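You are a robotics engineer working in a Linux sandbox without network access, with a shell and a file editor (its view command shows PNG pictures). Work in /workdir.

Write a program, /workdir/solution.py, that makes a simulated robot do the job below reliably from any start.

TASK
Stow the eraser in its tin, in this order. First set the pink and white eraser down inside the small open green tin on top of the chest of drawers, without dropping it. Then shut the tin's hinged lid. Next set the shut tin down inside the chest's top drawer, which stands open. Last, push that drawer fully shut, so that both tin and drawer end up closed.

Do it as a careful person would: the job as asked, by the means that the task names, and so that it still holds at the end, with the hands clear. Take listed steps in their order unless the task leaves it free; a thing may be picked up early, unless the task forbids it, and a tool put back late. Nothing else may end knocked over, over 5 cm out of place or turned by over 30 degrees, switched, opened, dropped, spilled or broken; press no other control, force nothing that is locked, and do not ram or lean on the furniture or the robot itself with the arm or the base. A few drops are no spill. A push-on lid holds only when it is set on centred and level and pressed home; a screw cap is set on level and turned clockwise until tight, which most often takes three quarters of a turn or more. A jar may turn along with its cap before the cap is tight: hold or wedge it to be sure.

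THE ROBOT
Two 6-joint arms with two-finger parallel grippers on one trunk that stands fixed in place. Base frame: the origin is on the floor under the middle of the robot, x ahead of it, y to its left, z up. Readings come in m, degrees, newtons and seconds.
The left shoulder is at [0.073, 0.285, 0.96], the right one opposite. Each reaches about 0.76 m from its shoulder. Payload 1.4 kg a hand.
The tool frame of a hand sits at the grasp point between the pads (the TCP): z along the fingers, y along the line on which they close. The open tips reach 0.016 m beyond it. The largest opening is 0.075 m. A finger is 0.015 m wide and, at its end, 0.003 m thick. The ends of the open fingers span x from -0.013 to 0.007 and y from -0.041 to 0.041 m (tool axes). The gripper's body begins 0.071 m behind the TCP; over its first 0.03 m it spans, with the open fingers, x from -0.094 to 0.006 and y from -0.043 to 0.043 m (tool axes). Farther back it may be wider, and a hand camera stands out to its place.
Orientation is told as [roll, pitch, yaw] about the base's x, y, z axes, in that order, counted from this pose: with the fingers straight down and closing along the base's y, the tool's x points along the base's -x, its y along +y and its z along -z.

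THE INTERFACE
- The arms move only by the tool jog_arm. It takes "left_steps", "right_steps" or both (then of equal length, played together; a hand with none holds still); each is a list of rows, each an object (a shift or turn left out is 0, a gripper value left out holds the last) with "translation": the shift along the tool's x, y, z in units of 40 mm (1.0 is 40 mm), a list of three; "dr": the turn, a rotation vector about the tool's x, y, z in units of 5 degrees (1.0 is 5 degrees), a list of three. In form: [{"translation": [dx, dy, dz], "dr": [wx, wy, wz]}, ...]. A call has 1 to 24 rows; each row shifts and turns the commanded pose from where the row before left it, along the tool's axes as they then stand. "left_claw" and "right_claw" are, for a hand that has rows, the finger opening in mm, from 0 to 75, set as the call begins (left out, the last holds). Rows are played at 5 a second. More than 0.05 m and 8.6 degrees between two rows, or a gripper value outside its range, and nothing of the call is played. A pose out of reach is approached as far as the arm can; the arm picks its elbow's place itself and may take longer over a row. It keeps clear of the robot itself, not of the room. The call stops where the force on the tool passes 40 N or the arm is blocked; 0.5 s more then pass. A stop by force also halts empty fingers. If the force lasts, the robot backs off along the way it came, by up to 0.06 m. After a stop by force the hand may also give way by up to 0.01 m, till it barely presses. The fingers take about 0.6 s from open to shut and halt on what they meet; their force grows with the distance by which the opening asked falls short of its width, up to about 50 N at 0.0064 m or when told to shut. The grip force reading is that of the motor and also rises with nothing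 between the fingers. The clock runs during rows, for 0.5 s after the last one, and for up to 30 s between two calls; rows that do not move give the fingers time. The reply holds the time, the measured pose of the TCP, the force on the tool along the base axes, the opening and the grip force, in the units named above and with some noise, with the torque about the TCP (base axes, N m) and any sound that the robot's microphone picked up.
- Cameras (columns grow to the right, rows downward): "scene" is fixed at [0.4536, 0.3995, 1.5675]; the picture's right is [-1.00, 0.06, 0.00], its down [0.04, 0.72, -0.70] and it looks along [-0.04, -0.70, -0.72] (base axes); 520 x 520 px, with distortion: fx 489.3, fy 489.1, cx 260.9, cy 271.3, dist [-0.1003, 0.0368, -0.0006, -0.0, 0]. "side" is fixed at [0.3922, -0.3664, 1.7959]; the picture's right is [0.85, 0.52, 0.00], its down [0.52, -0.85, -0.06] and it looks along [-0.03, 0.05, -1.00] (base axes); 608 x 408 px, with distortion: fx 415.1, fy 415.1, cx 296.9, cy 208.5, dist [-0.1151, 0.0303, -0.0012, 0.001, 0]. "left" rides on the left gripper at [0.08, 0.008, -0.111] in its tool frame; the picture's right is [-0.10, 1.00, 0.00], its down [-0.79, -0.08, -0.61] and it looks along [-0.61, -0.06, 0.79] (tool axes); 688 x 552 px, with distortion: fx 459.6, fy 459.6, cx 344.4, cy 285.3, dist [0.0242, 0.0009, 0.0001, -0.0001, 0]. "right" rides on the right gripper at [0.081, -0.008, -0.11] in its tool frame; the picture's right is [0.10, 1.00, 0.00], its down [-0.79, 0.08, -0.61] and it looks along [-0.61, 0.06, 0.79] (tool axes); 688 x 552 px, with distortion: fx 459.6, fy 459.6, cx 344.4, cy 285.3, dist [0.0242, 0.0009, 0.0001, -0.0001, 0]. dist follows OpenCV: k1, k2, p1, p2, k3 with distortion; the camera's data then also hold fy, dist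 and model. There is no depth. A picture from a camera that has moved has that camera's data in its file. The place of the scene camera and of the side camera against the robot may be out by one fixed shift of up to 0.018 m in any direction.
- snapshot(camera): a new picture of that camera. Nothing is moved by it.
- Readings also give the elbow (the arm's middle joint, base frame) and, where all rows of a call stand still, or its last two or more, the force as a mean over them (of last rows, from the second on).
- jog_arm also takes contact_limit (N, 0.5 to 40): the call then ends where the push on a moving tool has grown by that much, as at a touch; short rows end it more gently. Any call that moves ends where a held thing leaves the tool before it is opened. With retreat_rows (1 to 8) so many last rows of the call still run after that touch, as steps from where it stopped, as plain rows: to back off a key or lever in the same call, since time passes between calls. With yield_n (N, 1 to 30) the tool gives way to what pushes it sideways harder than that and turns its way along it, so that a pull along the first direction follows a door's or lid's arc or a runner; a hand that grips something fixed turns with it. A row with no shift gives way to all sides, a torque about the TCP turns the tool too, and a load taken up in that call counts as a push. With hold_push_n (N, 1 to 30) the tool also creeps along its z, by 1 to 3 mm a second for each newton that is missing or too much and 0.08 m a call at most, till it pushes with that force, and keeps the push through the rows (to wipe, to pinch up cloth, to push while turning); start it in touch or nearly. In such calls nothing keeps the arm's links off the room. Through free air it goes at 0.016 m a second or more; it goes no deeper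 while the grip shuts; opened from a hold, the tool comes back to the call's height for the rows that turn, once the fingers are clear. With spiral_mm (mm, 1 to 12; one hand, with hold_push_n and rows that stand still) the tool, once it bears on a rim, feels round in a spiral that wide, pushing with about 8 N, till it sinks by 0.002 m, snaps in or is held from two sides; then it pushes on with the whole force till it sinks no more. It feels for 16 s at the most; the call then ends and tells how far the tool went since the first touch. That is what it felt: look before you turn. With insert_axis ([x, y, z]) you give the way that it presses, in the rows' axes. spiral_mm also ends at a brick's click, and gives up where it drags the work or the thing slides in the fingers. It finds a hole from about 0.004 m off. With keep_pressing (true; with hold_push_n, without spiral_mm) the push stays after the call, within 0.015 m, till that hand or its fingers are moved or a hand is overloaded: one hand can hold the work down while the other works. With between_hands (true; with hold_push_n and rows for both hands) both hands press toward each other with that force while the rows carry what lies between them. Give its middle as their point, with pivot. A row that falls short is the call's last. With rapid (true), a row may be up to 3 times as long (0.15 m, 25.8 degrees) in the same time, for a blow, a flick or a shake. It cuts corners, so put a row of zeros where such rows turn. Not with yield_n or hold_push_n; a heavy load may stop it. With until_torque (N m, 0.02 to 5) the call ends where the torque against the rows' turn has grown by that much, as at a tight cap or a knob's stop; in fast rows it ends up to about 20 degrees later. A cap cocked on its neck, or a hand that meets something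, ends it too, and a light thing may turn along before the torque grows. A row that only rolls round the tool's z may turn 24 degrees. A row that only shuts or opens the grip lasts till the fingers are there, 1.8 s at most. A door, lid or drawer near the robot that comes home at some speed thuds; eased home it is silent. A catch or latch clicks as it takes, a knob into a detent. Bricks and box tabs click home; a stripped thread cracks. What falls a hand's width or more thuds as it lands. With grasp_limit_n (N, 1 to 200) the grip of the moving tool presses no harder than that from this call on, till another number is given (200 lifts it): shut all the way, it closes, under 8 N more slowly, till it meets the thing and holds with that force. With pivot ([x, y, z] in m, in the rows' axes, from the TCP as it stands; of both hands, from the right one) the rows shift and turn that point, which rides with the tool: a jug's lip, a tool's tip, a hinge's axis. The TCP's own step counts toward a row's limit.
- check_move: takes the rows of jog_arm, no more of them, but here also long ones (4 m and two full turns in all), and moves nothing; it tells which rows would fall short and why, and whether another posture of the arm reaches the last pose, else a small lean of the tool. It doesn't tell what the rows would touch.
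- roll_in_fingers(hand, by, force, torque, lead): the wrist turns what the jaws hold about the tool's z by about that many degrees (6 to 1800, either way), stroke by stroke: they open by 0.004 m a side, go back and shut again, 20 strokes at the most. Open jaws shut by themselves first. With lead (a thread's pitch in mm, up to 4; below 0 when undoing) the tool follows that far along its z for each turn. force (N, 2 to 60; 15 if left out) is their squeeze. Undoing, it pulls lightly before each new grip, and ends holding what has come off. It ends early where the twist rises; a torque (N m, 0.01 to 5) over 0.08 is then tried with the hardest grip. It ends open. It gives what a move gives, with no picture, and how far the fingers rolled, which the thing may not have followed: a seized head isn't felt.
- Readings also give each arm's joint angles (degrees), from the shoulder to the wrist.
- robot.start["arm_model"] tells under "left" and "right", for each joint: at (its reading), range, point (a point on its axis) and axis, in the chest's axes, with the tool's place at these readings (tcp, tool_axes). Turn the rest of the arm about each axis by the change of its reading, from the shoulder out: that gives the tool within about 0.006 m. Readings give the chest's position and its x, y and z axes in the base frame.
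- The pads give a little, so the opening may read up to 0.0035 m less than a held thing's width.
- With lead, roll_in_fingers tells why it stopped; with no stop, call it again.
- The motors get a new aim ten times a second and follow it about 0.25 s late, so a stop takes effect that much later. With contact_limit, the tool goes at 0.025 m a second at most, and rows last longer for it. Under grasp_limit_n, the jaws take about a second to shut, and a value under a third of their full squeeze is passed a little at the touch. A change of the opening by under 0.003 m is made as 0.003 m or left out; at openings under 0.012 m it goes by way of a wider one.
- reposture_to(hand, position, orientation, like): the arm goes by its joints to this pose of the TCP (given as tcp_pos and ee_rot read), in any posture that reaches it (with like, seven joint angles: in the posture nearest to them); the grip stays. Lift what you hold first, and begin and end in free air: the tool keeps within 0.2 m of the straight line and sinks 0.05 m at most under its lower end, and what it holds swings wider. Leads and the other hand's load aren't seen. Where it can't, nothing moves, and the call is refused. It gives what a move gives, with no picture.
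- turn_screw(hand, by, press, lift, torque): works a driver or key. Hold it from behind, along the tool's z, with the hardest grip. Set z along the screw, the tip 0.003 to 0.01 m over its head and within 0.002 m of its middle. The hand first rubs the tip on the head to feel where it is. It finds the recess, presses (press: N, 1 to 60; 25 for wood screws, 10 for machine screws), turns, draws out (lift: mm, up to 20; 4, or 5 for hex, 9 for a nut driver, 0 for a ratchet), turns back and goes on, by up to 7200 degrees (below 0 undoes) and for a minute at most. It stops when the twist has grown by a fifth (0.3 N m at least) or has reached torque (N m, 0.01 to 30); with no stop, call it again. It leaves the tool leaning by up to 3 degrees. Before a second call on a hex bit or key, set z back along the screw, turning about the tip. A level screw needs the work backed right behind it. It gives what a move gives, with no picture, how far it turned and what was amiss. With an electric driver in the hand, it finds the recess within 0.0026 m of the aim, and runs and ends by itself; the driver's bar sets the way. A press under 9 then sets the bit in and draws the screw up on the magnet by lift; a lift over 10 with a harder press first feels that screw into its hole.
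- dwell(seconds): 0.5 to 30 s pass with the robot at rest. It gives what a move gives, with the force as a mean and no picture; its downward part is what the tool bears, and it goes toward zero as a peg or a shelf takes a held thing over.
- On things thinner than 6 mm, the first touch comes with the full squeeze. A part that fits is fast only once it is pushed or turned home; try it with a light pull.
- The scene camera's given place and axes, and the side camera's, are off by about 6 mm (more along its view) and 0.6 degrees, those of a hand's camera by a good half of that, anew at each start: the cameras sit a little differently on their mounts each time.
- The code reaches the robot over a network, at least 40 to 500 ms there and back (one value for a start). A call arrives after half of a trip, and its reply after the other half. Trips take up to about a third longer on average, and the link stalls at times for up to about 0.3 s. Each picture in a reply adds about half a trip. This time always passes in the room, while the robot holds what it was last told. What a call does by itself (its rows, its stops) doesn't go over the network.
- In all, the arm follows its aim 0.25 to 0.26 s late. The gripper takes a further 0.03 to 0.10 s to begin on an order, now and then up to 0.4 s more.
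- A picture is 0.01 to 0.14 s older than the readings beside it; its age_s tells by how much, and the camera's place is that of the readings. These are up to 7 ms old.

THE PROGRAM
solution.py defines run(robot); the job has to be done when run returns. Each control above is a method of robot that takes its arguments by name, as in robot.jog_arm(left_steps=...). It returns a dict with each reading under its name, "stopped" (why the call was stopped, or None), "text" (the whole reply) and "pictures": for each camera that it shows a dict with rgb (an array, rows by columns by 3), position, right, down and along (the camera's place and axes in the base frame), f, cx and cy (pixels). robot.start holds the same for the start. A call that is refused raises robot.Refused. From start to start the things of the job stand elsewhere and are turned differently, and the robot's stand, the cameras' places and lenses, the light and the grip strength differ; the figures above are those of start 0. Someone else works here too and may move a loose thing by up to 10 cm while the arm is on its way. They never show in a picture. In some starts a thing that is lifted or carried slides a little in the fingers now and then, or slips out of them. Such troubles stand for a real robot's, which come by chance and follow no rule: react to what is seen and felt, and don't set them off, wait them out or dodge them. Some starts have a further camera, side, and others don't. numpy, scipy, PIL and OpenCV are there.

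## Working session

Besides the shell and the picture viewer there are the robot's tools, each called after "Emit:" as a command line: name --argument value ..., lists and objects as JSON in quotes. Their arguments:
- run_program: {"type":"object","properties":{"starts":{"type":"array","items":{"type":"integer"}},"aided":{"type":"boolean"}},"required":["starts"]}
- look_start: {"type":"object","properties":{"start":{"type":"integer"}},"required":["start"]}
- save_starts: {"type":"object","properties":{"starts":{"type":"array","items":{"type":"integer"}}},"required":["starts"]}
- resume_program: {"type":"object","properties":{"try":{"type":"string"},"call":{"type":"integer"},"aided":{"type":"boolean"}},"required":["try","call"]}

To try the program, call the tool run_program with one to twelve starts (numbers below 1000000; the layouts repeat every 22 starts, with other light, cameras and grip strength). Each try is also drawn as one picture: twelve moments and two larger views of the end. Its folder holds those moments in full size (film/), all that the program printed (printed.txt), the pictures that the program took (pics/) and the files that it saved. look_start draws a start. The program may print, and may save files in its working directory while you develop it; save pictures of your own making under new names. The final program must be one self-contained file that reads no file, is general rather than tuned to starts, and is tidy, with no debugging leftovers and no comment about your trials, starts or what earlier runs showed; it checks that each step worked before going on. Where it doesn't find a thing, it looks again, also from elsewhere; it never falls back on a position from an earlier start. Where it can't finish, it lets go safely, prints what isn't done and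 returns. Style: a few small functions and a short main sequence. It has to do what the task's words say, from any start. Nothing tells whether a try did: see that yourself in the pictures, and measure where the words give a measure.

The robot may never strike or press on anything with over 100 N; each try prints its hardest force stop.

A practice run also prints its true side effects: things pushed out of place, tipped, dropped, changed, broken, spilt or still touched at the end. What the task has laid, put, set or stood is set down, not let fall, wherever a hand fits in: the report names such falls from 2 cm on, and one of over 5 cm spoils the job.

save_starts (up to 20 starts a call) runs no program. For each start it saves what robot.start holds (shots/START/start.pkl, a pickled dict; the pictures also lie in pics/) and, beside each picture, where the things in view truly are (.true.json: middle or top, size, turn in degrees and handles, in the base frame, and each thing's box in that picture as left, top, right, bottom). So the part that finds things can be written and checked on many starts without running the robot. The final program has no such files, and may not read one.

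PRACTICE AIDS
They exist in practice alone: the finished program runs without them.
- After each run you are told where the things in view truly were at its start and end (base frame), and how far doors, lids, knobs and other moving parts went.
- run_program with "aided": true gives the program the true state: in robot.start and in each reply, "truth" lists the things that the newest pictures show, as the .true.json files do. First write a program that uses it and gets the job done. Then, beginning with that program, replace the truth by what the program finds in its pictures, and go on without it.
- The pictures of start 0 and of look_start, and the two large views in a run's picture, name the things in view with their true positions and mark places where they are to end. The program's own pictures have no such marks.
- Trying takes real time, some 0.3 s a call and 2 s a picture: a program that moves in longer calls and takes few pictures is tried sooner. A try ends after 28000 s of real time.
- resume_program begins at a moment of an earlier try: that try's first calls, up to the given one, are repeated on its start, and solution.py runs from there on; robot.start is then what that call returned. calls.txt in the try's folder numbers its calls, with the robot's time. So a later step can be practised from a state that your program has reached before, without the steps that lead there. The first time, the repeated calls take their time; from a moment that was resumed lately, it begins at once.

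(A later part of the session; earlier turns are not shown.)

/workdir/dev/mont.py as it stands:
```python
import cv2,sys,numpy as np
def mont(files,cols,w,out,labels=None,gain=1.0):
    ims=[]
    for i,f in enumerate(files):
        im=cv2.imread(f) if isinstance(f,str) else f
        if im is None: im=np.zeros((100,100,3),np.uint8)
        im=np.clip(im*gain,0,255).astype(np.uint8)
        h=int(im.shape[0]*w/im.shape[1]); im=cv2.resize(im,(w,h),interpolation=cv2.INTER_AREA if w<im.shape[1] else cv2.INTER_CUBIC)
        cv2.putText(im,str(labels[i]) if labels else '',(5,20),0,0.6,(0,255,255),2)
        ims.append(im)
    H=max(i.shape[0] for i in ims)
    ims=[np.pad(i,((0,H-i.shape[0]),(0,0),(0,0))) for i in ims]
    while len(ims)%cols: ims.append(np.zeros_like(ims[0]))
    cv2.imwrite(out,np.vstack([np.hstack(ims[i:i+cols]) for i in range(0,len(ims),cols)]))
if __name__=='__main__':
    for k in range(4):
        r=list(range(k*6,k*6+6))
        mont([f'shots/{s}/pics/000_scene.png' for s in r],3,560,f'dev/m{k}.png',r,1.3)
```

```bash
cd /workdir && grep -v '^     tin' runs/009_start0/log.txt | grep -v TRUE | cut -c1-260 | sed -n 1,90p
```

```text
PIC 1 scene see_through>get_ready 12.1s seen [np.str_('chest'), np.str_('eraser'), np.str_('tin')] steady [] 2 e13/14 t10/10 c109/120 b0.78 e0.84 m0.55 s0.79 t0.81
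PIC 2 side see_through>get_ready 8.7s seen [np.str_('chest'), np.str_('eraser'), np.str_('tin')] steady ['eraser'] 5 e16/17 t34/35 c140/148 b0.87 e0.88 m0.24 s0.91 t0.98
MOV see_through>get_ready>find>look_at>travel>move t21 ok at [ 185.  -197.7  132. ] [-0.3 -6.2 17.8] err [-0.3 -0.6  2. ] F [-5.4 -1.4 -1. ] w 75.1 q [-27.  51.  42.  81.   0.  -0.] b [-0.1  0.4 -0.3  0.1 -0.3  0.2]
PIC 3 scene see_through>get_ready>find>look_at>look>survey 8.1s seen [np.str_('chest'), np.str_('eraser'), np.str_('tin')] steady ['eraser', 'tin'] 1 e14/14 t10/10 c142/150 b0.82 e0.93 m0.24 s0.81 t0.86
PIC 4 side see_through>get_ready>find>look_at>look>survey 13.9s seen [np.str_('chest'), np.str_('eraser'), np.str_('tin')] steady ['eraser', 'tin'] 4 e16/17 t23/31 c160/174 b0.86 e0.86 m0.15 s0.74 t0.75
PIC 5 right see_through>get_ready>find>look_at>look 4.5s seen [np.str_('finger'), np.str_('tin')] steady ['tin'] 9 f107/117 t95/105 c1/4 b0.08 e0.53 m0.27 s0.54 t0.79
MOV see_through>get_ready>find>look_at>travel>move t44 ok at [ 185.1 -196.4  126.3] [-5.1 -2.1 87.2] err [ 0.3  0.4 -3.7] F [5.5 2.  1.3] w 75.1 q [-21.  39.  65.  72.   0. -67.] b [ 0.  -0.3  0.2 -0.1 -0.  -0. ]
PIC 6 scene see_through>get_ready>find>look_at>look>survey 10.3s seen [np.str_('chest'), np.str_('eraser'), np.str_('tin')] steady ['eraser', 'tin'] 1 e13/14 t10/10 c142/148 b0.83 e0.92 m0.24 s0.83 t0.85
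PIC 7 side see_through>get_ready>find>look_at>look>survey 8.0s seen [np.str_('chest'), np.str_('eraser')] steady ['eraser'] 1 e8/12 c160/169 b0.86 e0.72 m0.23 s0.41 t0.23
PIC 8 right see_through>get_ready>find>look_at>look 2.3s seen [np.str_('tin')] steady ['tin'] 12 t168/190 c8/10 b0.08 e0.21 m0.08 s0.56 t0.96
MOV see_through>get_ready>find>look_at>travel>move t65 ok at [ 183.4 -197.5  128.8] [  5.4  -2.2 -51.3] err [-0.8 -0.2 -1.1] F [ 1.4  1.3 -1.5] w 75.1 q [-30.  37.  67.  71.   1.  62.] b [-0.1 -0.3 -0.1 -0.1 -0.2  0.1]
PIC 9 right see_through>get_ready>find>look_at>look 1.6s seen [np.str_('tin')] steady ['tin'] 7 t116/126 c9/9 b0.00 e0.36 m0.32 s0.99 t0.96
GRIP see_through>stow_eraser (0.046,) w 45.9
MOV see_through>stow_eraser>find>look_at>travel>move t71 ok at [ 203.9 -353.6  133.2] [-0.  -6.5 -2.6] err [ 1.3 -0.2  3.2] F [-9.6  0.6 -2.9] w 45.9 q [-46.  45.  53.  76.   2.  -3.] b [-0.  -0.2  0.5 -0.3 -0.3 -0.2]
PIC 10 right see_through>stow_eraser>find>look_at>look 4.0s seen [np.str_('chest'), np.str_('eraser'), np.str_('tin')] steady ['eraser', 'tin'] 4 e84/84 t43/47 c13/13 b0.08 e1.02 m0.31 s0.74 t0.85
GRIP see_through>stow_eraser>pick_up>approach>plan (np.float64(0.046),) w 45.9
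MOV see_through>stow_eraser>pick_up>approach>travel>move t80 ok at [ 207.4 -350.    85.6] [  0.2  -9.6 -21.7] err [-1.9  0.7 -3.5] F [-0.4  0.  -1.9] w 45.9 q [-46.  41.  69.  61.   5.  16.] b [ 0.  -0.1 -0.2  0.3  0.2  0.1]
PIC 11 right see_through>stow_eraser>pick_up>approach>look 0.7s seen [np.str_('chest'), np.str_('eraser')] steady ['eraser'] 4 e99/100 c16/16 b0.00 e1.02 m0.35 s0.08 t0.00
GRIP see_through>stow_eraser>pick_up>approach>plan (np.float64(0.046),) w 45.9
MOV see_through>stow_eraser>pick_up>approach>travel>move t84 ok at [ 209.5 -350.9   57.4] [  0.3 -10.2 -22.1] err [ 0.2 -0.   3.4] F [0.1 0.3 1.6] w 45.9 q [-46.  42.  74.  55.   5.  16.] b [ 0.1  0.3 -0.2  0.1  0.4  0.1]
PIC 12 right see_through>stow_eraser>pick_up>approach>look 0.8s seen [np.str_('chest'), np.str_('eraser')] steady [] 20 e69/69 c13/14 b0.00 e1.03 m0.25 s0.08 t0.00
GRIP see_through>stow_eraser>pick_up>approach>plan (np.float64(0.046),) w 45.9
MOV see_through>stow_eraser>pick_up>approach>travel>move t88 ok at [ 190.2 -344.2   53.4] [ -0.3  -4.9 -21.9] err [-0.3 -0.1 -0.4] F [-3.  -0.3 -0.1] w 45.9 q [-46.  43.  73.  59.   4.  17.] b [ 0.   0.1  0.1 -0.2  0.1  0.1]
PIC 13 right see_through>stow_eraser>pick_up>approach>look 0.5s seen [np.str_('chest'), np.str_('eraser')] steady ['eraser'] 2 e69/69 c11/11 b0.00 e1.04 m0.00 s0.08 t0.00
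GRIP see_through>stow_eraser>pick_up>approach>plan (np.float64(0.046),) w 45.9
MOV see_through>stow_eraser>pick_up>slide>move t92 ok at [ 191.1 -345.1   27.7] [ -0.2  -5.4 -22. ] err [ 0.8 -1.   0.9] F [-1.8 -0.6  1.3] w 45.9 q [-46.  45.  77.  54.   4.  17.] b [ 0.   0.3 -0.  -0.  -0.2 -0. ]
MOV see_through>stow_eraser>pick_up>slide>move t94 ok at [ 190.4 -342.5   17.9] [  0.1  -4.8 -21.9] err [ 0.   1.5 -0.9] F [ 0.3 -0.1  0.7] w 45.9 q [-46.  46.  77.  53.   3.  17.] b [-0.1  0.1  0.1 -0.1 -0.1 -0.2]
GRIP see_through>stow_eraser>pick_up (0,) w 21.9
MOV see_through>stow_eraser>pick_up>slide>move t98 ok at [ 187.8 -343.5   39.4] [ -0.2  -4.5 -21.9] err [-2.5  0.5 -4.3] F [ 0.   0.4 -2. ] w 21.9 q [-46.  44.  75.  57.   3.  17.] b [-0.2 -0.1 -0.5  0.3 -0.1 -0.2]
PIC 14 right see_through>stow_eraser>pick_up>look 0.5s seen [np.str_('eraser')] steady [] 15 e15/15 c7/7 b0.00 m0.00 s0.08 t0.00
MOV see_through>stow_eraser>set_down>approach>travel>move t103 ok at [ 196.8 -197.3   97.7] [ 3.2 -2.7 49.1] err [ 0.5 -0.9  4.5] F [-6.6 -2.2 -2.1] w 21.9 q [-24.  56.  41.  83.  -2. -33.] b [-0.   0.6 -1.   0.5  0.  -0.1]
PIC 15 right see_through>stow_eraser>set_down>approach>look 1.8s seen [np.str_('eraser'), np.str_('tin')] steady ['tin'] 6 e29/29 t118/138 c0/2 b0.00 m0.21 s0.00 t0.97
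MOV see_through>stow_eraser>set_down>approach>travel>move t106 ok at [ 196.6 -196.5   62.8] [ 3.9 -0.8 49.9] err [ 0.3 -0.6 -0. ] F [-6.1 -2.7  0.3] w 21.9 q [-24.  58.  45.  78.  -2. -33.] b [ 0.   0.5 -0.9  0.4 -0.1  0. ]
PIC 16 right see_through>stow_eraser>set_down>approach>look 0.8s seen [np.str_('eraser'), np.str_('tin')] steady ['eraser', 'tin'] 4 e29/29 t112/128 b0.08 m0.08 s0.00 t1.00
MOV see_through>stow_eraser>set_down>slide>move t108 ok at [ 196.9 -194.3   48.5] [ 4.  -1.1 49.7] err [0.5 1.5 0.9] F [-7.2 -2.   0.2] w 21.9 q [-24.  58.  48.  75.  -2. -33.] b [-0.1  0.3 -0.3  0.2 -0.  -0.1]
   STOPPED stopped in row 4 (right hand): the force on the tool changed by as much as was asked; the commanded pose now lies on the row's line, as far along as the tool got
MOV see_through>stow_eraser>set_down>slide>move t109 STOP at [ 198.3 -195.2   45. ] [ 4.  -1.2 49.7] err [ 1.7  0.6 24.4] F [-2.5 -1.1  0.1] w 21.9 q [-24.  58.  48.  74.  -2. -33.] b [-0.1  0.3 -0.3  0.2 -0.  -0.1]
MOV see_through>rise>slide>move t110 ok at [ 198.1 -194.4   57.7] [ 4.  -1.1 49.7] err [-0.3  0.8 -2.3] F [-5.2 -1.  -2. ] w 21.9 q [-24.  58.  45.  78.  -2. -33.] b [-0.2  0.1 -0.4  0.3 -0.  -0.1]
PIC 17 scene see_through>survey 7.9s seen [np.str_('chest'), np.str_('tin')] steady ['tin'] 0 t10/10 c144/154 b0.82 m0.00 s0.80 t0.87
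PIC 18 side see_through>survey 6.9s seen [np.str_('chest')] steady [] 0 c157/167 b0.87 m0.23 s0.36 t0.36
MOV see_through>stow_eraser>find>look_at>travel>move t124 ok at [ 182.4 -199.5  125.4] [ 0.2 -4.9 18.5] err [-1.6 -1.7 -4.7] F [-0.5  0.2 -0.7] w 21.9 q [-25.  46.  51.  78.   1.  -3.] b [ 0.  -0.6 -0.2 -0.2  0.2 -0.1]
PIC 19 right see_through>stow_eraser>find>look_at>look 1.9s seen [np.str_('eraser'), np.str_('tin')] steady ['eraser', 'tin'] 4 e28/28 t105/114 b0.08 m0.39 s0.25 t0.97
MOV see_through>stow_eraser>set_down>approach>travel>move t128 ok at [ 199.1 -196.4  100.4] [ 3.1 -7.2 49.7] err [3.6 0.6 5.6] F [-4.8 -2.  -0.5] w 21.9 q [-25.  50.  51.  75.  -5. -34.] b [ 0.   0.1 -0.9  0.5  0.1 -0.2]
PIC 20 right see_through>stow_eraser>set_down>approach>look 0.9s seen [np.str_('eraser'), np.str_('tin')] steady ['eraser', 'tin'] 4 e28/28 t130/143 c0/3 b0.00 m0.21 s0.00 t0.97
MOV see_through>stow_eraser>set_down>approach>travel>move t131 ok at [ 197.7 -196.8   67.2] [ 3.6 -6.4 49.8] err [ 2.  -0.1  2.6] F [-1.1 -0.9  1.7] w 21.9 q [-25.  51.  57.  69.  -5. -34.] b [ 0.   0.3 -0.7  0.6 -0.2 -0.2]
PIC 21 right see_through>stow_eraser>set_down>approach>look 0.6s seen [np.str_('eraser'), np.str_('tin')] steady ['eraser', 'tin'] 4 e29/29 t126/138 c0/2 b0.00 m0.08 s0.00 t0.99
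MOV see_through>stow_eraser>set_down>slide>move t133 ok at [ 196.4 -196.4   49.8] [ 4.3 -5.9 49.8] err [ 0.7  0.5 -0. ] F [-3.1 -0.8  1. ] w 21.9 q [-25.  52.  58.  67.  -5. -34.] b [ 0.  -0.1 -0.   0.2 -0.1 -0.1]
MOV see_through>stow_eraser>set_down>slide>move t136 ok at [ 195.5 -196.4   33.3] [ 4.1 -6.1 49.9] err [-0.2  0.4 10.6] F [3.2 0.5 5.5] w 21.9 q [-25.  52.  62.  63.  -5. -34.] b [ 0.  -0.1 -0.   0.2 -0.1 -0.1]
MOV see_through>rise>slide>move t137 ok at [ 193.  -196.6   52.7] [ 4.6 -5.3 50. ] err [-2.5 -0.2 -7.3] F [ 1.1  0.4 -2.2] w 21.9 q [-25.  52.  58.  68.  -5. -34.] b [-0.  -0.8 -0.3  0.3 -0.1 -0. ]
PIC 22 scene see_through>survey 4.9s seen [np.str_('chest'), np.str_('tin')] steady ['tin'] 0 t10/10 c143/153 b0.83 m0.00 s0.80 t0.88
PIC 23 side see_through>survey 4.6s seen [np.str_('chest')] steady [] 0 c160/171 b0.87 m0.22 s0.86 t0.38
MOV see_through>stow_eraser>find>look_at>travel>move t149 ok at [ 184.5 -197.9  134.9] [ 0.2 -6.7 18.5] err [0.5 0.  4.8] F [10.9  4.8  2.7] w 21.9 q [-25.  45.  52.  77.   1.  -3.] b [ 0.  -0.1 -0.4  0.4  0.1 -0. ]
PIC 24 right see_through>stow_eraser>find>look_at>look 1.5s seen [np.str_('eraser'), np.str_('tin')] steady ['tin'] 20 e27/27 t102/110 c0/1 b0.08 m0.39 s0.21 t0.99
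MOV see_through>stow_eraser>put_aside>set_down>approach>travel>move t154 ok at [ 142.1 -289.5   54.5] [ 0.4 14.7  0.1] err [1.4 0.5 2. ] F [-0.  -0.3  1.9] w 21.9 q [-38.  54.  59.  82.  -0.   2.] b [ 0.   0.3 -0.4  0.7  0.2  0. ]
PIC 25 right see_through>stow_eraser>put_aside>set_down>approach>look 0.6s seen [np.str_('chest'), np.str_('eraser'), np.str_('tin')] steady ['eraser', 'tin'] 6 e27/27 t85/97 c12/12 b0.08 m0.08 s0.08 t1.00
MOV see_through>stow_eraser>put_aside>set_down>slide>move t156 ok at [ 140.  -289.7   40.4] [ 0.2 15.8 -0.1] err [-0.6  0.3 -2.1] F [-3.9 -0.1  0.8] w 21.9 q [-38.  55.  60.  80.  -0.   3.] b [-0.  -0.  -0.4  0.6  0.2 -0.1]
MOV see_through>stow_eraser>put_aside>set_down>slide>move t159 ok at [ 140.7 -290.    24.9] [ 0.2 15.7 -0.1] err [-0.   0.   9.4] F [-3.2 -0.6  4.5] w 21.9 q [-38.  56.  62.  78.  -0.   2.] b [-0.  -0.  -0.4  0.6  0.2 -0.1]
MOV see_through>rise>slide>move t160 ok at [ 139.2 -289.5   56.4] [ 0.2 16.4 -0.2] err [-1.5  0.5 -3.7] F [-4.9  0.  -2.1] w 21.9 q [-38.  55.  58.  84.  -0.   3.] b [-0.  -0.5 -0.6  0.7  0.4 -0.2]
PIC 26 scene see_through>survey 7.1s seen [np.str_('chest'), np.str_('tin')] steady ['tin'] 0 t10/10 c134/143 b0.82 m0.48 s0.88 t0.91
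PIC 27 side see_through>survey 0.9s seen [np.str_('chest'), np.str_('tin')] steady ['tin'] 1 t34/35 c147/157 b0.87 m0.00 s0.97 t0.96
MOV see_through>stow_eraser>put_aside>set_down>approach>travel>move t170 ok at [ 141.6 -290.8   55.1] [ 0.1 15.6 -0.1] err [ 0.9 -0.8  2.6] F [ 3.   1.3 -0.1] w 21.9 q [-38.  54.  58.  83.   0.   2.] b [ 0.1 -0.7  0.1  0.   0.3 -0.1]
PIC 28 right see_through>stow_eraser>put_aside>set_down>approach>look 0.6s seen [np.str_('chest'), np.str_('eraser'), np.str_('tin')] steady ['eraser', 'tin'] 6 e29/29 t92/94 c11/11 b0.08 m0.08 s0.08 t0.96
MOV see_through>stow_eraser>put_aside>set_down>slide>move t172 ok at [ 141.8 -289.4   41.6] [ 0.1 13.3  0.1] err [ 0.4  0.7 -0.8] F [ 6.6  1.  -0.9] w 21.9 q [-38.  52.  64.  77.   0.   3.] b [-0.1 -0.8  0.1  0.2  0.1 -0.2]
MOV see_through>stow_eraser>put_aside>set_down>slide>move t175 ok at [ 143.  -289.9   21.6] [ 0.1 12.6  0.1] err [1.6 0.2 6.2] F [ 0.8 -1.   2.6] w 21.9 q [-38.  53.  67.  73.   0.   2.] b [-0.1 -0.8  0.1  0.2  0.1 -0.2]
GRIP see_through>stow_eraser>put_aside>set_down (0.0294,) w 28.9
MOV see_through>stow_eraser>put_aside>set_down>slide>move t178 ok at [ 141.2 -289.1   53.4] [ 0.2 13.2  0.1] err [-0.2  0.9  1. ] F [-0.4  0.6 -2.9] w 28.9 q [-38.  51.  63.  79.   0.   3.] b [-0.3 -0.4 -0.2  0.4  0.  -0.2]
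GRIP see_through>stow_eraser (0.046,) w 45.9
MOV see_through>stow_eraser>find>look_at>travel>move t182 ok at [ 142.2 -291.7  130.5] [ 0.2 -0.3  7.1] err [ 0.9 -1.5  0.5] F [ 4.2 -0.   0.6] w 45.9 q [-37.  34.  71.  75.   1.  -3.] b [ 0.1 -0.2 -0.4  0.7  0.3 -0.1]
PIC 29 right see_through>stow_eraser>find>look_at>look 1.2s seen [np.str_('chest'), np.str_('eraser'), np.str_('tin')] steady ['tin'] 31 e44/79 t110/118 c12/12 b0.08 e0.99 m0.24 s0.00 t0.99
MOV see_through>stow_eraser>find>look_at>travel>move t186 ok at [ 166.2 -290.4  129.7] [ 0.  -0.1 76.4] err [-1.2  1.  -0.3] F [ 2.8  1.5 -0.2] w 45.9 q [-31.  34.  72.  75.   1. -67.] b [-0.  -0.  -0.7  0.9  0.4 -0.5]
PIC 30 right see_through>stow_eraser>find>look_at>look 0.8s seen [np.str_('chest'), np.str_('eraser'), np.str_('tin')] steady ['eraser', 'tin'] 18 e75/83 t98/101 c21/22 b0.08 e0.98 m0.33 s0.00 t0.97
GRIP see_through>stow_eraser>pick_up>approach>plan (np.float64(0.046),) w 45.9
MOV see_through>stow_eraser>pick_up>approach>travel>move t193 ok at [ 161.5 -293.4   95.5] [-0.4 -4.7  0.6] err [-0.3 -2.   1.3] F [-3.3  0.4  0.1] w 45.9 q [-38.  35.  77.  63.   2.   2.] b [ 0.  -0.2 -0.2  0.2  0.   0.2]
PIC 31 right see_through>stow_eraser>pick_up>approach>look 1.3s seen [np.str_('chest'), np.str_('eraser'), np.str_('tin')] steady ['eraser', 'tin'] 17 e81/99 t139/168 c11/11 b0.08 e1.01 m0.21 s0.28 t0.96
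GRIP see_through>stow_eraser>pick_up>approach>plan (np.float64(0.046),) w 45.9
MOV see_through>stow_eraser>pick_up>approach>travel>move t198 ok at [ 163.1 -291.    59.6] [-0.1 -5.5 -0.1] err [1.5 0.  1.6] F [0.8 0.6 1.4] w 45.9 q [-38.  37.  83.  55.   2.   3.] b [-0.   0.1 -0.2  0.5 -0.1  0. ]
PIC 32 right see_through>stow_eraser>pick_up>approach>look 0.5s seen [np.str_('eraser'), np.str_('tin')] steady ['eraser', 'tin'] 12 e79/100 t117/124 c10/10 b0.08 e1.01 m0.00 s0.00 t0.97
GRIP see_through>stow_eraser>pick_up>approach>plan (np.float64(0.046),) w 45.9
MOV see_through>stow_eraser>pick_up>slide>move t202 ok at [ 160.5 -290.1   30.1] [ 0.1 -4.8 -0.1] err [-1.   0.8 -0.2] F [ 3.7 -1.1 -0.1] w 45.9 q [-38.  39.  86.  50.   2.   3.] b [-0.1  0.2 -0.4  0.4  0.  -0. ]
MOV see_through>stow_eraser>pick_up>slide>move t203 ok at [ 162.2 -291.3   22.5] [-0.  -5.1 -0.2] err [ 0.6 -0.4  0.3] F [-0.1  0.8  2. ] w 45.9 q [-38.  40.  87.  49.   2.   3.] b [-0.   0.1 -0.2  0.3 -0.  -0.1]
GRIP see_through>stow_eraser>pick_up (0,) w 21.9
MOV see_through>stow_eraser>pick_up>slide>move t207 ok at [ 159.9 -292.2   41.9] [-0.1 -4.6 -0.4] err [-1.7 -1.3 -5.3] F [ 1.5  0.8 -1.9] w 21.9 q [-38.  38.  85.  53.   2.   3.] b [ 0.1 -0.3 -0.8  0.9 -0.1 -0.3]
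PIC 33 right see_through>stow_eraser>pick_up>look 0.6s seen [np.str_('chest'), np.str_('eraser'), np.str_('tin')] steady ['eraser', 'tin'] 11 e58/58 t114/132 c13/13 b0.08 m0.00 s0.00 t0.98
MOV see_through>stow_eraser>set_down>approach>travel>move t211 ok at [ 191.  -199.6   95.5] [ 3.9 -6.9 48.8] err [-1.3  0.9  3.2] F [-5.8 -2.8 -2.2] w 21.9 q [-26.  48.  56.  73.  -5. -34.] b [-0.   0.1 -0.9  0.6 -0.1 -0.1]
PIC 34 right see_through>stow_eraser>set_down>approach>look 0.7s seen [np.str_('eraser'), np.str_('tin')] steady ['eraser', 'tin'] 6 e56/57 t107/124 c0/3 b0.00 m0.20 s0.00 t0.97
MOV see_through>stow_eraser>set_down>approach>travel>move t213 ok at [ 194.5 -201.    65.1] [ 3.8 -7.2 48.4] err [ 2.  -0.4  2.7] F [-2.7 -1.4  0.7] w 21.9 q [-26.  49.  61.  67.  -5. -34.] b [ 0.   0.  -0.2  0.2 -0.2 -0.1]
PIC 35 right see_through>stow_eraser>set_down>approach>look 0.6s seen [np.str_('eraser'), np.str_('tin')] steady ['eraser', 'tin'] 5 e57/57 t116/130 c0/1 b0.00 m0.08 s0.00 t0.96
MOV see_through>stow_eraser>set_down>slide>move t215 ok at [ 192.5 -200.6   47.7] [ 4.1 -7.2 48.3] err [0.2 0.1 0.3] F [0.2 0.4 1.1] w 21.9 q [-26.  49.  64.  63.  -6. -34.] b [ 0.1  0.2 -0.4  0.4 -0.  -0.3]
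   STOPPED stopped in row 7 (right hand): the force on the tool changed by as much as was asked; the commanded pose now lies on the row's line, as far along as the tool got
MOV see_through>stow_eraser>set_down>slide>move t217 STOP at [ 189.8 -200.8   27.8] [ 4.6 -6.4 48.4] err [-2.6 -0.2  7.4] F [-0.7 -0.6 -1.5] w 21.9 q [-26.  51.  66.  61.  -6. -34.] b [ 0.1  0.2 -0.4  0.4 -0.  -0.3]
```

```bash
cd /workdir && cat runs/009_start1/log.txt | cut -c1-330 | sed -n 1,70p
```

```text
PIC 1 scene see_through>get_ready 15.7s seen [np.str_('chest'), np.str_('eraser'), np.str_('tin')] steady [] 3 e16/17 c130/134 t48/50 b0.62 e0.71 m0.49 s0.58 t0.85
     tin [45.1 -212.0 0.0|0.0 0.0 165.5|104.7] er [132.4 -317.3 0.0|0.0 0.0 -51.9|0.0] open 0.1703 dq [0. 0. 0. 0. 0. 0.] mt [0. 0. 0.] vw [ 0. -0. -0.]
PIC 2 side see_through>get_ready 10.5s seen [np.str_('chest'), np.str_('eraser'), np.str_('tin')] steady ['eraser'] 4 e17/17 c144/157 t33/34 b0.85 e0.84 m0.23 s0.91 t0.94
     tin [44.6 -211.1 0.0|0.0 0.0 165.4|98.3] er [133.3 -316.0 0.0|0.0 0.0 -54.8|0.0] open 0.1701 dq [0. 0. 0. 0. 0. 0.] mt [0. 0. 0.] vw [-0. -0.  0.]
MOV see_through>get_ready>find>look_at>travel>move t26 ok at [  32.2 -212.4  128.7] [ 0.  -6.1  7.1] err [ 1.1  0.4 -1.3] F [-13.   -1.3  -3.6] w 75.0 q [ 7. 48. 48. 78.  0.  0.] b [-0.  -0.2  0.1  0.2 -0.  -0.3]
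  TRUE eraser: [0.622, -0.345, 0.806] yaw -56.0 tilt 0; mint tin lid: 105.0; mint tin: [0.533, -0.24, 0.813] yaw 166.0 tilt 0; top chest drawer: 0.17; wash bowl: [0.575, 0.285, 0.83] yaw 180.0 tilt 0; stapler: [0.83, -0.15, 0.816] yaw -170.0 tilt 0; stapler arm: -0.0; mug: [0.83, -0.32, 0.847] yaw -150.0 tilt 0; hairbrush: [0.53
  TRUE eraser: [0.622, -0.345, 0.806] yaw -56.0 tilt 0; mint tin lid: 105.0; mint tin: [0.533, -0.24, 0.813] yaw 166.0 tilt 0; top chest drawer: 0.17; wash bowl: [0.575, 0.285, 0.83] yaw 180.0 tilt 0; stapler: [0.83, -0.15, 0.816] yaw -170.0 tilt 0; stapler arm: -0.0; mug: [0.83, -0.32, 0.847] yaw -150.0 tilt 0; hairbrush: [0.53
PIC 3 scene see_through>get_ready>find>look_at>look>survey 20.5s seen [np.str_('chest'), np.str_('eraser'), np.str_('tin')] steady ['eraser', 'tin'] 4 e15/17 c76/88 t43/51 b0.99 e0.80 m0.57 s0.60 t0.89
     tin [44.8 -211.1 0.0|0.0 0.0 165.3|98.6] er [133.4 -316.1 0.0|0.0 0.0 -54.7|0.0] open 0.1701 dq [0. 0. 0. 0. 0. 0.] mt [0. 0. 0.] vw [-0. -0. -0.]
  TRUE eraser: [0.622, -0.345, 0.806] yaw -56.0 tilt 0; mint tin lid: 105.0; mint tin: [0.533, -0.24, 0.813] yaw 166.0 tilt 0; top chest drawer: 0.17; wash bowl: [0.575, 0.285, 0.83] yaw 180.0 tilt 0; stapler: [0.83, -0.15, 0.816] yaw -170.0 tilt 0; stapler arm: -0.0; mug: [0.83, -0.32, 0.847] yaw -150.0 tilt 0; hairbrush: [0.53
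PIC 4 side see_through>get_ready>find>look_at>look>survey 7.2s seen [np.str_('chest'), np.str_('eraser')] steady ['eraser'] 0 e17/17 c149/153 b0.87 e0.85 m0.23 s0.99 t0.24
     tin [44.9 -211.0 0.0|0.0 0.0 165.3|98.6] er [133.5 -315.9 0.0|0.0 0.0 -55.1|0.0] open 0.1703 dq [0. 0. 0. 0. 0. 0.] mt [0. 0. 0.] vw [ 0.  -0.   0.1]
PIC 5 right see_through>get_ready>find>look_at>look 5.6s seen [np.str_('chest'), np.str_('finger'), np.str_('tin')] steady ['tin'] 15 f104/117 c30/30 t102/111 b0.08 e0.45 m0.00 s0.00 t0.91
     tin [44.6 -208.2 0.0|0.0 0.0 165.9|103.3] er [133.5 -315.3 0.0|0.0 0.0 -54.9|0.0] open 0.1706 dq [ 1.4 -0.4  1.1  1.1  2.5 -0.8] mt [-0.8 -5.3 -4.3] vw [0.1 0.  0. ]
MOV see_through>get_ready>find>look_at>travel>move t53 ok at [  29.2 -210.8  127.4] [-5.3 -2.  77.2] err [-1.9 -0.9 -2.6] F [ 0.9  0.2 -0.3] w 75.0 q [ 11.  41.  60.  71.  -2. -64.] b [ 0.1  0.1 -0.6  0.7  0.1 -0.1]
  TRUE eraser: [0.622, -0.345, 0.806] yaw -56.0 tilt 0; mint tin lid: 105.0; mint tin: [0.533, -0.24, 0.813] yaw 166.0 tilt 0; top chest drawer: 0.17; wash bowl: [0.575, 0.285, 0.83] yaw 180.0 tilt 0; stapler: [0.83, -0.15, 0.816] yaw -170.0 tilt 0; stapler arm: -0.0; mug: [0.83, -0.32, 0.847] yaw -150.0 tilt 0; hairbrush: [0.53
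  TRUE eraser: [0.622, -0.345, 0.806] yaw -56.0 tilt 0; mint tin lid: 105.0; mint tin: [0.533, -0.24, 0.813] yaw 166.0 tilt 0; top chest drawer: 0.17; wash bowl: [0.575, 0.285, 0.83] yaw 180.0 tilt 0; stapler: [0.83, -0.15, 0.816] yaw -170.0 tilt 0; stapler arm: -0.0; mug: [0.83, -0.32, 0.847] yaw -150.0 tilt 0; hairbrush: [0.53
PIC 6 scene see_through>get_ready>find>look_at>look>survey 11.8s seen [np.str_('chest'), np.str_('eraser'), np.str_('tin')] steady ['eraser', 'tin'] 3 e15/17 c84/98 t48/53 b0.99 e0.80 m0.58 s0.84 t0.93
     tin [44.7 -208.3 0.0|0.0 0.0 165.9|103.3] er [133.5 -315.3 0.0|0.0 0.0 -54.8|0.0] open 0.1706 dq [ 1.3 -0.4  1.1  1.1  2.5 -0.8] mt [-0.8 -5.3 -4.3] vw [-0.  0. -0.]
  TRUE eraser: [0.622, -0.345, 0.806] yaw -56.0 tilt 0; mint tin lid: 105.0; mint tin: [0.533, -0.24, 0.813] yaw 166.0 tilt 0; top chest drawer: 0.17; wash bowl: [0.575, 0.285, 0.83] yaw 180.0 tilt 0; stapler: [0.83, -0.15, 0.816] yaw -170.0 tilt 0; stapler arm: -0.0; mug: [0.83, -0.32, 0.847] yaw -150.0 tilt 0; hairbrush: [0.53
PIC 7 side see_through>get_ready>find>look_at>look>survey 6.1s seen [np.str_('chest'), np.str_('eraser')] steady ['eraser'] 0 e17/17 c150/152 b0.87 e0.84 m0.24 s0.98 t0.28
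     tin [44.7 -208.4 0.0|0.0 0.0 165.9|103.3] er [133.6 -315.3 0.0|0.0 0.0 -55.0|0.0] open 0.1706 dq [ 1.3 -0.4  1.1  1.1  2.4 -0.8] mt [-0.8 -5.3 -4.3] vw [ 0.  -0.   0.1]
PIC 8 right see_through>get_ready>find>look_at>look 3.9s seen [np.str_('chest'), np.str_('tin')] steady ['tin'] 9 c32/33 t85/95 b0.08 e0.43 m0.08 s0.17 t0.92
     tin [44.9 -209.7 0.0|0.0 0.0 165.9|103.8] er [133.6 -316.2 0.0|0.0 0.0 -55.0|0.0] open 0.1704 dq [ 1.6 -0.8  1.7  1.4  1.9 -0.6] mt [-0.7 -5.7 -4.3] vw [ 1.1 -0.3 -0.1]
MOV see_through>get_ready>find>look_at>travel>move t81 ok at [  30.4 -210.5  130.7] [  5.5  -1.8 -62. ] err [-1.   1.1  0.7] F [ 1.6 -0.   0.3] w 75.0 q [ 1. 41. 60. 71. -3. 65.] b [ 0.   0.  -0.4  0.3  0.3  0. ]
  TRUE eraser: [0.622, -0.345, 0.806] yaw -56.0 tilt 0; mint tin lid: 105.0; mint tin: [0.533, -0.24, 0.813] yaw 166.0 tilt 0; top chest drawer: 0.17; wash bowl: [0.575, 0.285, 0.83] yaw 180.0 tilt 0; stapler: [0.83, -0.15, 0.816] yaw -170.0 tilt 0; stapler arm: -0.0; mug: [0.83, -0.32, 0.847] yaw -150.0 tilt 0; hairbrush: [0.53
PIC 9 right see_through>get_ready>find>look_at>look 2.6s seen [np.str_('chest'), np.str_('eraser'), np.str_('tin')] steady ['eraser', 'tin'] 8 e47/47 c22/22 t186/192 b0.00 e0.79 m0.19 s0.00 t0.96
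     tin [44.9 -209.9 0.0|0.0 0.0 165.9|103.7] er [133.1 -315.4 0.0|0.0 0.0 -56.2|0.0] open 0.1702 dq [ 1.8 -1.   2.   1.   2.1 -0.6] mt [-1.  -5.8 -4.3] vw [ 0.4  0.2 -0.1]
GRIP see_through>stow_eraser (0.046,) w 46.0
MOV see_through>stow_eraser>find>look_at>travel>move t89 ok at [  90.4 -313.5  132.1] [ -0.4 -18.4  -4.5] err [-0.6 -1.3  2.1] F [-11.7   2.   -2.9] w 46.0 q [-6. 52. 39. 68. -2.  1.] b [ 0.   0.7 -1.1  0.9 -0.2 -0.1]
  TRUE eraser: [0.622, -0.345, 0.806] yaw -56.0 tilt 0; mint tin lid: 105.0; mint tin: [0.533, -0.24, 0.813] yaw 166.0 tilt 0; top chest drawer: 0.17; wash bowl: [0.575, 0.285, 0.83] yaw 180.0 tilt 0; mug: [0.83, -0.32, 0.847] yaw -150.0 tilt 0; stapler: [0.83, -0.15, 0.816] yaw -170.0 tilt 0; stapler arm: -0.0; hairbrush: [0.53
PIC 10 right see_through>stow_eraser>find>look_at>look 5.1s seen [np.str_('chest'), np.str_('eraser'), np.str_('tin')] steady ['eraser', 'tin'] 13 e71/71 c17/19 t43/45 b0.08 e0.91 m0.35 s0.77 t0.74
     tin [44.8 -210.8 0.0|0.0 0.0 165.9|104.0] er [133.1 -315.7 0.0|0.0 0.0 -56.4|0.0] open 0.1704 dq [ 0.9 -0.1  0.3  1.6  1.6 -1.6] mt [-1.3 -5.9 -4.3] vw [ 1.6  0.2 -1.2]
GRIP see_through>stow_eraser>pick_up>approach>plan (np.float64(0.046),) w 46.0
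MOV see_through>stow_eraser>pick_up>approach>travel>move t99 ok at [ 129.1 -306.7   89.6] [  3.  -26.4 -57.4] err [1.2 1.1 0.5] F [ 2.3 -0.   2.1] w 46.0 q [-2. 62. 31. 67. 18. 53.] b [ 0.1  0.2 -0.4  0.4  0.4  0.1]
  TRUE eraser: [0.622, -0.345, 0.806] yaw -56.0 tilt 0; mint tin lid: 105.0; mint tin: [0.533, -0.24, 0.813] yaw 166.0 tilt 0; top chest drawer: 0.17; mug: [0.83, -0.32, 0.847] yaw -150.0 tilt 0; wash bowl: [0.575, 0.285, 0.83] yaw 180.0 tilt 0; stapler: [0.83, -0.15, 0.816] yaw -170.0 tilt 0; stapler arm: -0.0; hairbrush: [0.53
PIC 11 right see_through>stow_eraser>pick_up>approach>look 3.2s seen [np.str_('chest'), np.str_('eraser')] steady ['eraser'] 4 e81/81 c25/25 b0.00 e0.78 m0.33 s0.08 t0.11
     tin [44.8 -211.1 0.0|0.0 0.0 165.9|104.2] er [133.0 -315.8 0.0|0.0 0.0 -56.5|0.0] open 0.1704 dq [ 0.8  0.3 -0.2  1.7  1.5 -1.6] mt [-1.3 -5.9 -4.3] vw [-0.1 -0.7  0.7]
GRIP see_through>stow_eraser>pick_up>approach>plan (np.float64(0.046),) w 46.0
MOV see_through>stow_eraser>pick_up>approach>travel>move t106 ok at [ 124.8 -306.3   84.3] [ -0.7 -34.5 -56.3] err [-2.5  1.  -4.3] F [ 8.9 -0.   0.4] w 46.0 q [ 1. 56. 45. 57. 27. 54.] b [-0.  -0.  -0.7  0.   0.4 -0.2]
  TRUE eraser: [0.622, -0.345, 0.806] yaw -56.0 tilt 0; mint tin lid: 105.0; mint tin: [0.533, -0.24, 0.813] yaw 166.0 tilt 0; top chest drawer: 0.17; mug: [0.83, -0.32, 0.847] yaw -150.0 tilt 0; wash bowl: [0.575, 0.285, 0.83] yaw 180.0 tilt 0; stapler: [0.83, -0.15, 0.816] yaw -170.0 tilt 0; stapler arm: -0.0; hairbrush: [0.53
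PIC 12 right see_through>stow_eraser>pick_up>approach>look 4.6s seen [np.str_('chest'), np.str_('eraser')] steady ['eraser'] 2 e77/78 c28/28 b0.00 e0.73 m0.34 s0.08 t0.29
     tin [44.8 -211.2 0.0|0.0 0.0 165.9|104.3] er [132.9 -316.0 0.0|0.0 0.0 -56.4|0.0] open 0.1704 dq [ 0.7  0.3 -0.1  1.7  1.4 -1.7] mt [-1.3 -5.8 -4.3] vw [ 0.2 -0.2  0.5]
GRIP see_through>stow_eraser>pick_up>approach>plan (np.float64(0.046),) w 46.0
MOV see_through>stow_eraser>pick_up>approach>travel>move t114 ok at [ 128.5 -307.9   54.7] [  0.  -35.4 -56.4] err [ 1.2 -0.5  1.2] F [1.1 0.6 1.1] w 46.0 q [ 1. 56. 52. 49. 28. 54.] b [-0.  -0.1 -0.5  0.2  0.2  0. ]
  TRUE eraser: [0.622, -0.345, 0.806] yaw -56.0 tilt 0; mint tin lid: 105.0; mint tin: [0.533, -0.24, 0.813] yaw 166.0 tilt 0; top chest drawer: 0.17; mug: [0.83, -0.32, 0.847] yaw -150.0 tilt 0; wash bowl: [0.575, 0.285, 0.83] yaw 180.0 tilt 0; stapler: [0.83, -0.15, 0.816] yaw -170.0 tilt 0; stapler arm: -0.0; hairbrush: [0.53
PIC 13 right see_through>stow_eraser>pick_up>approach>look 6.5s seen [np.str_('chest')] steady [] 0 c18/18 b0.00 e0.65 m0.21 s0.08 t0.53
     tin [44.8 -211.2 0.0|0.0 0.0 165.9|104.3] er [132.9 -316.0 0.0|0.0 0.0 -56.4|0.0] open 0.1704 dq [ 0.7  0.3 -0.1  1.7  1.4 -1.6] mt [-1.3 -5.8 -4.3] vw [-0.1 -0.  -0. ]
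  TRUE eraser: [0.622, -0.345, 0.806] yaw -56.0 tilt 0; mint tin lid: 105.0; mint tin: [0.533, -0.24, 0.813] yaw 166.0 tilt 0; top chest drawer: 0.17; mug: [0.83, -0.32, 0.847] yaw -150.0 tilt 0; wash bowl: [0.575, 0.285, 0.83] yaw 180.0 tilt 0; stapler: [0.83, -0.15, 0.816] yaw -170.0 tilt 0; stapler arm: -0.0; hairbrush: [0.53
PIC 14 scene see_through>survey 13.0s seen [np.str_('chest'), np.str_('eraser'), np.str_('tin')] steady ['eraser', 'tin'] 3 e15/17 c88/98 t46/47 b1.00 e0.81 m0.58 s0.60 t0.83
     tin [44.8 -211.3 0.0|0.0 0.0 165.9|104.3] er [133.0 -316.0 0.0|0.0 0.0 -56.4|0.0] open 0.1704 dq [ 0.7  0.3 -0.1  1.6  1.4 -1.6] mt [-1.3 -5.8 -4.3] vw [-0.  0. -0.]
  TRUE eraser: [0.622, -0.345, 0.806] yaw -56.0 tilt 0; mint tin lid: 105.0; mint tin: [0.533, -0.24, 0.813] yaw 166.0 tilt 0; top chest drawer: 0.17; mug: [0.83, -0.32, 0.847] yaw -150.0 tilt 0; wash bowl: [0.575, 0.285, 0.83] yaw 180.0 tilt 0; stapler: [0.83, -0.15, 0.816] yaw -170.0 tilt 0; stapler arm: -0.0; hairbrush: [0.53
PIC 15 side see_through>survey 9.6s seen [np.str_('chest')] steady [] 0 c139/142 b0.87 e0.53 m0.24 s0.91 t0.68
     tin [44.8 -211.2 0.0|0.0 0.0 165.9|104.3] er [133.0 -315.9 0.0|0.0 0.0 -56.4|0.0] open 0.1704 dq [ 0.7  0.3 -0.1  1.6  1.4 -1.6] mt [-1.3 -5.8 -4.3] vw [ 0.1 -0.   0. ]
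GRIP see_through>stow_eraser (0.046,) w 46.0
MOV see_through>stow_eraser>find>look_at>travel>move t142 ok at [  89.7 -313.4  126. ] [ -0.3 -17.8  -5.2] err [-1.1 -1.1 -4. ] F [-7.5  1.3 -2.5] w 46.0 q [-5. 55. 35. 70. -1.  2.] b [-0.   0.6 -1.2  0.9 -0.2 -0.3]
  TRUE eraser: [0.622, -0.345, 0.806] yaw -56.0 tilt 0; mint tin lid: 105.0; mint tin: [0.533, -0.24, 0.813] yaw 166.0 tilt 0; top chest drawer: 0.17; wash bowl: [0.575, 0.285, 0.83] yaw 180.0 tilt 0; mug: [0.83, -0.32, 0.847] yaw -150.0 tilt 0; stapler: [0.83, -0.15, 0.816] yaw -170.0 tilt 0; stapler arm: -0.0; hairbrush: [0.53
PIC 16 right see_through>stow_eraser>find>look_at>look 5.4s seen [np.str_('chest'), np.str_('eraser'), np.str_('tin')] steady ['eraser', 'tin'] 5 e70/72 c19/19 t37/41 b0.08 e0.93 m0.33 s0.73 t0.75
     tin [44.7 -211.5 0.0|0.0 0.0 165.9|104.4] er [132.9 -316.0 0.0|0.0 0.0 -56.4|0.0] open 0.1705 dq [ 0.8  0.4 -0.4  1.8  1.2 -1.7] mt [-1.3 -5.9 -4.3] vw [ 0.9  0.4 -0.5]
GRIP see_through>stow_eraser>pick_up>approach>plan (np.float64(0.046),) w 46.0
MOV see_through>stow_eraser>pick_up>approach>travel>move t154 ok at [ 126.4 -306.4   86.3] [ -0.3 -34.5 -55.9] err [-0.8  1.1 -2.2] F [ 2.9  0.2 -1.1] w 46.0 q [ 1. 57. 44. 58. 27. 54.] b [-0.   0.3 -0.9  0.6  0.1 -0.1]
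  TRUE eraser: [0.622, -0.345, 0.806] yaw -56.0 tilt 0; mint tin lid: 105.0; mint tin: [0.533, -0.24, 0.813] yaw 166.0 tilt 0; top chest drawer: 0.17; mug: [0.83, -0.32, 0.847] yaw -150.0 tilt 0; wash bowl: [0.575, 0.285, 0.83] yaw 180.0 tilt 0; stapler: [0.83, -0.15, 0.816] yaw -170.0 tilt 0; stapler arm: -0.0; hairbrush: [0.53
PIC 17 right see_through>stow_eraser>pick_up>approach>look 2.2s seen [np.str_('chest'), np.str_('eraser')] steady ['eraser'] 2 e78/79 c29/29 b0.00 e0.73 m0.34 s0.08 t0.25
     tin [44.7 -211.6 0.0|0.0 0.0 165.9|104.4] er [132.9 -316.1 0.0|0.0 0.0 -56.4|0.0] open 0.1705 dq [ 0.7  0.4 -0.3  1.7  1.1 -1.7] mt [-1.3 -5.9 -4.3] vw [-0.3 -0.3  0.4]
GRIP see_through>stow_eraser>pick_up>approach>plan (np.float64(0.046),) w 46.0
MOV see_through>stow_eraser>pick_up>approach>travel>move t160 ok at [ 125.5 -307.8   47.7] [ -0.8 -34.4 -56. ] err [-1.6 -0.3 -6. ] F [ 9.9 -0.7  0.3] w 46.0 q [ 1. 57. 52. 50. 28. 54.] b [ 0.  -0.4 -0.7  0.2  0.3 -0.1]
  TRUE eraser: [0.622, -0.345, 0.806] yaw -56.0 tilt 0; mint tin lid: 105.0; mint tin: [0.533, -0.24, 0.813] yaw 166.0 tilt 0; top chest drawer: 0.17; mug: [0.83, -0.32, 0.847] yaw -150.0 tilt 0; wash bowl: [0.575, 0.285, 0.83] yaw 180.0 tilt 0; stapler: [0.83, -0.15, 0.816] yaw -170.0 tilt 0; stapler arm: -0.0; hairbrush: [0.53
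PIC 18 right see_through>stow_eraser>pick_up>approach>look 3.9s seen [np.str_('chest')] steady [] 0 c15/15 b0.00 e0.64 m0.17 s0.08 t0.43
     tin [44.7 -211.6 0.0|0.0 0.0 165.9|104.4] er [132.9 -316.1 0.0|0.0 0.0 -56.4|0.0] open 0.1705 dq [ 0.7  0.4 -0.4  1.7  1.1 -1.7] mt [-1.3 -5.9 -4.3] vw [ 0.  0. -0.]
MOV see_through>rise>slide>move t166 ok at [ 126.1 -307.1   62.9] [ -0.4 -34.6 -56.1] err [0.5 0.6 2.9] F [-1.8 -0.2 -1.7] w 46.0 q [ 1. 57. 49. 52. 28. 54.] b [-0.  -0.1 -0.6  0.1  0.3 -0.1]
```

```bash
cd /workdir && cat dev/ov.py; python dev/ov.py '009_start1' 9-14; cp dev/m0.png dev/m1.png; python dev/ov.py '009_start0' 11-16;  grep -E '^     tin|TRUE' runs/009_start0/log.txt | cut -c1-170 | sed -n 17,40p
```

```text
import sys; sys.path.insert(0,'dev')
from mont import mont
r=sys.argv[1];ids=[]
for a in sys.argv[2:]:
    ids+=list(range(int(a.split('-')[0]),int(a.split('-')[-1])+1))
import glob;r=sorted(glob.glob(f'runs/{r}'))[-1]
mont([f'{r}/o{i:02d}.jpg' for i in ids],min(4,len(ids)),440 if len(ids)>2 else 688,'dev/m0.png',ids)
  TRUE eraser: [0.369, -0.628, 0.806] yaw 113.0 tilt 0; mint tin lid: 105.0; mint tin: [0.468, -0.501, 0.813] yaw 4.0 tilt 0; top chest drawer: 0.17; mug: [0.502, -0.672,
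     tin [196.8 -193.4 0.0|0.0 0.0 49.2|104.8] er [216.3 -353.6 0.0|0.0 0.0 158.0|0.0] open 0.1703 dq [-0.9 -0.3  0.3 -0.4 -1.8  3.2] mt [-0.3  4.9 -1.3] vw [-0.1  0.3  0
  TRUE eraser: [0.369, -0.628, 0.806] yaw 113.0 tilt 0; mint tin lid: 105.0; mint tin: [0.468, -0.501, 0.813] yaw 4.0 tilt 0; top chest drawer: 0.17; mug: [0.502, -0.672,
     tin [196.8 -193.6 0.0|0.0 0.0 49.2|104.8] er [216.3 -353.7 0.0|0.0 0.0 158.1|0.0] open 0.1703 dq [-0.8 -0.4  0.7 -0.6 -1.8  3.2] mt [-0.4  4.8 -1.3] vw [0.5 0.5 0.8]
  TRUE eraser: [0.369, -0.628, 0.806] yaw 113.0 tilt 0; mint tin lid: 105.0; mint tin: [0.468, -0.501, 0.813] yaw 4.0 tilt 0; top chest drawer: 0.17; mug: [0.502, -0.672,
     tin [196.8 -193.6 0.0|0.0 0.0 49.2|104.8] er [196.8 -346.6 0.0|0.0 0.0 -22.0|0.0] open 0.1703 dq [-0.8 -0.3  0.8 -0.6 -1.9  3.3] mt [-0.4  4.8 -1.3] vw [0.2 0.4 0.5]
  TRUE eraser: [0.369, -0.628, 0.806] yaw 113.0 tilt 0; mint tin lid: 105.0; mint tin: [0.468, -0.501, 0.813] yaw 4.0 tilt 0; top chest drawer: 0.17; mug: [0.502, -0.672,
     tin [196.8 -193.7 0.0|0.0 0.0 49.2|104.8] er [196.7 -346.6 0.0|0.0 0.0 -21.9|0.0] open 0.1703 dq [-0.8 -0.2  0.7 -0.6 -1.8  3.3] mt [-0.4  4.8 -1.3] vw [-0.4 -0.9  0
  TRUE eraser: [0.368, -0.627, 0.828] yaw 113.0 tilt 1; mint tin lid: 105.0; mint tin: [0.468, -0.501, 0.813] yaw 4.0 tilt 0; top chest drawer: 0.17; mug: [0.502, -0.672,
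     tin [196.8 -193.7 0.0|0.0 0.0 49.2|104.8] er [1.9 0.0 -20.4|0.1 1.3 -0.0|0.0] open 0.1703 dq [-0.8 -0.2  0.7 -0.6 -1.8  3.3] mt [-0.4  4.8 -1.3] vw [0.1 0.2 0.1]
  TRUE eraser: [0.493, -0.503, 0.888] yaw -176.0 tilt 3; mint tin lid: 105.0; mint tin: [0.468, -0.501, 0.813] yaw 4.0 tilt 0; top chest drawer: 0.17; stapler: [0.622, -0
     tin [196.9 -193.5 0.0|0.0 0.0 49.2|104.7] er [2.0 -0.0 -15.3|-0.0 -9.1 0.1|0.0] open 0.1703 dq [-1.  -0.6  1.3 -0.8 -1.7  3.2] mt [-0.4  4.9 -1.3] vw [ 0.4 -0.7 -0.3
  TRUE eraser: [0.493, -0.499, 0.852] yaw -175.0 tilt 5; mint tin lid: 105.0; mint tin: [0.468, -0.501, 0.813] yaw 4.0 tilt 0; top chest drawer: 0.17; stapler: [0.622, -0
     tin [197.0 -193.5 0.0|0.0 0.0 49.1|104.6] er [1.8 -0.0 -15.1|-0.1 -9.0 0.1|0.0] open 0.1703 dq [-1.  -0.6  1.3 -0.9 -1.6  3.2] mt [-0.3  4.9 -1.3] vw [ 0.  -0.1 -0.1
  TRUE eraser: [0.495, -0.499, 0.846] yaw -175.0 tilt 5; mint tin lid: 105.0; mint tin: [0.468, -0.501, 0.813] yaw 4.0 tilt 0; top chest drawer: 0.17; stapler: [0.622, -0
     tin [197.0 -193.5 0.0|0.0 0.0 49.2|104.6] er [1.8 -0.0 -15.1|-0.1 -9.0 0.1|0.0] open 0.1703 dq [-1.  -0.6  1.3 -0.9 -1.6  3.2] mt [-0.3  4.9 -1.3] vw [ 0.  0. -0.]
  TRUE eraser: [0.496, -0.499, 0.846] yaw -175.0 tilt 5; mint tin lid: 105.0; mint tin: [0.468, -0.501, 0.813] yaw 4.0 tilt 0; top chest drawer: 0.17; stapler: [0.622, -0
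     tin [196.9 -193.5 0.0|0.0 0.0 49.1|104.6] er [1.8 -0.0 -15.1|-0.1 -9.0 0.1|0.0] open 0.1703 dq [-1.  -0.6  1.3 -0.9 -1.6  3.2] mt [-0.3  4.9 -1.3] vw [ 0. -0. -0.]
  TRUE eraser: [0.479, -0.505, 0.916] yaw 154.0 tilt 0; mint tin lid: 105.0; mint tin: [0.468, -0.501, 0.813] yaw 4.0 tilt 0; top chest drawer: 0.17; stapler arm: -0.0; s
     tin [197.0 -193.6 0.0|0.0 0.0 49.2|104.6] er [2.0 -0.0 -15.3|-0.2 -9.2 0.1|0.0] open 0.1703 dq [-1.  -0.6  1.3 -0.8 -1.7  3.2] mt [-0.4  5.  -1.3] vw [-0.1  0.9  0. 
  TRUE eraser: [0.495, -0.502, 0.893] yaw -175.0 tilt 3; mint tin lid: 105.0; mint tin: [0.468, -0.501, 0.813] yaw 4.0 tilt 0; top chest drawer: 0.17; stapler arm: -0.0; 
     tin [197.0 -193.5 0.0|0.0 0.0 49.1|104.6] er [1.8 -0.0 -15.0|-0.2 -9.0 0.1|0.0] open 0.1703 dq [-1.1 -0.6  1.2 -0.8 -1.7  3.2] mt [-0.4  5.  -1.3] vw [ 0.2 -0.7 -0.3
  TRUE eraser: [0.494, -0.501, 0.859] yaw -175.0 tilt 3; mint tin lid: 105.0; mint tin: [0.468, -0.501, 0.813] yaw 4.0 tilt 0; top chest drawer: 0.17; stapler: [0.622, -0
     tin [197.0 -193.6 0.0|0.0 0.0 49.2|104.5] er [1.9 -0.0 -15.1|-0.2 -9.1 0.1|0.0] open 0.1703 dq [-1.1 -0.7  1.3 -0.9 -1.6  3.2] mt [-0.3  5.  -1.3] vw [ 0.4  0.  -0.2
```

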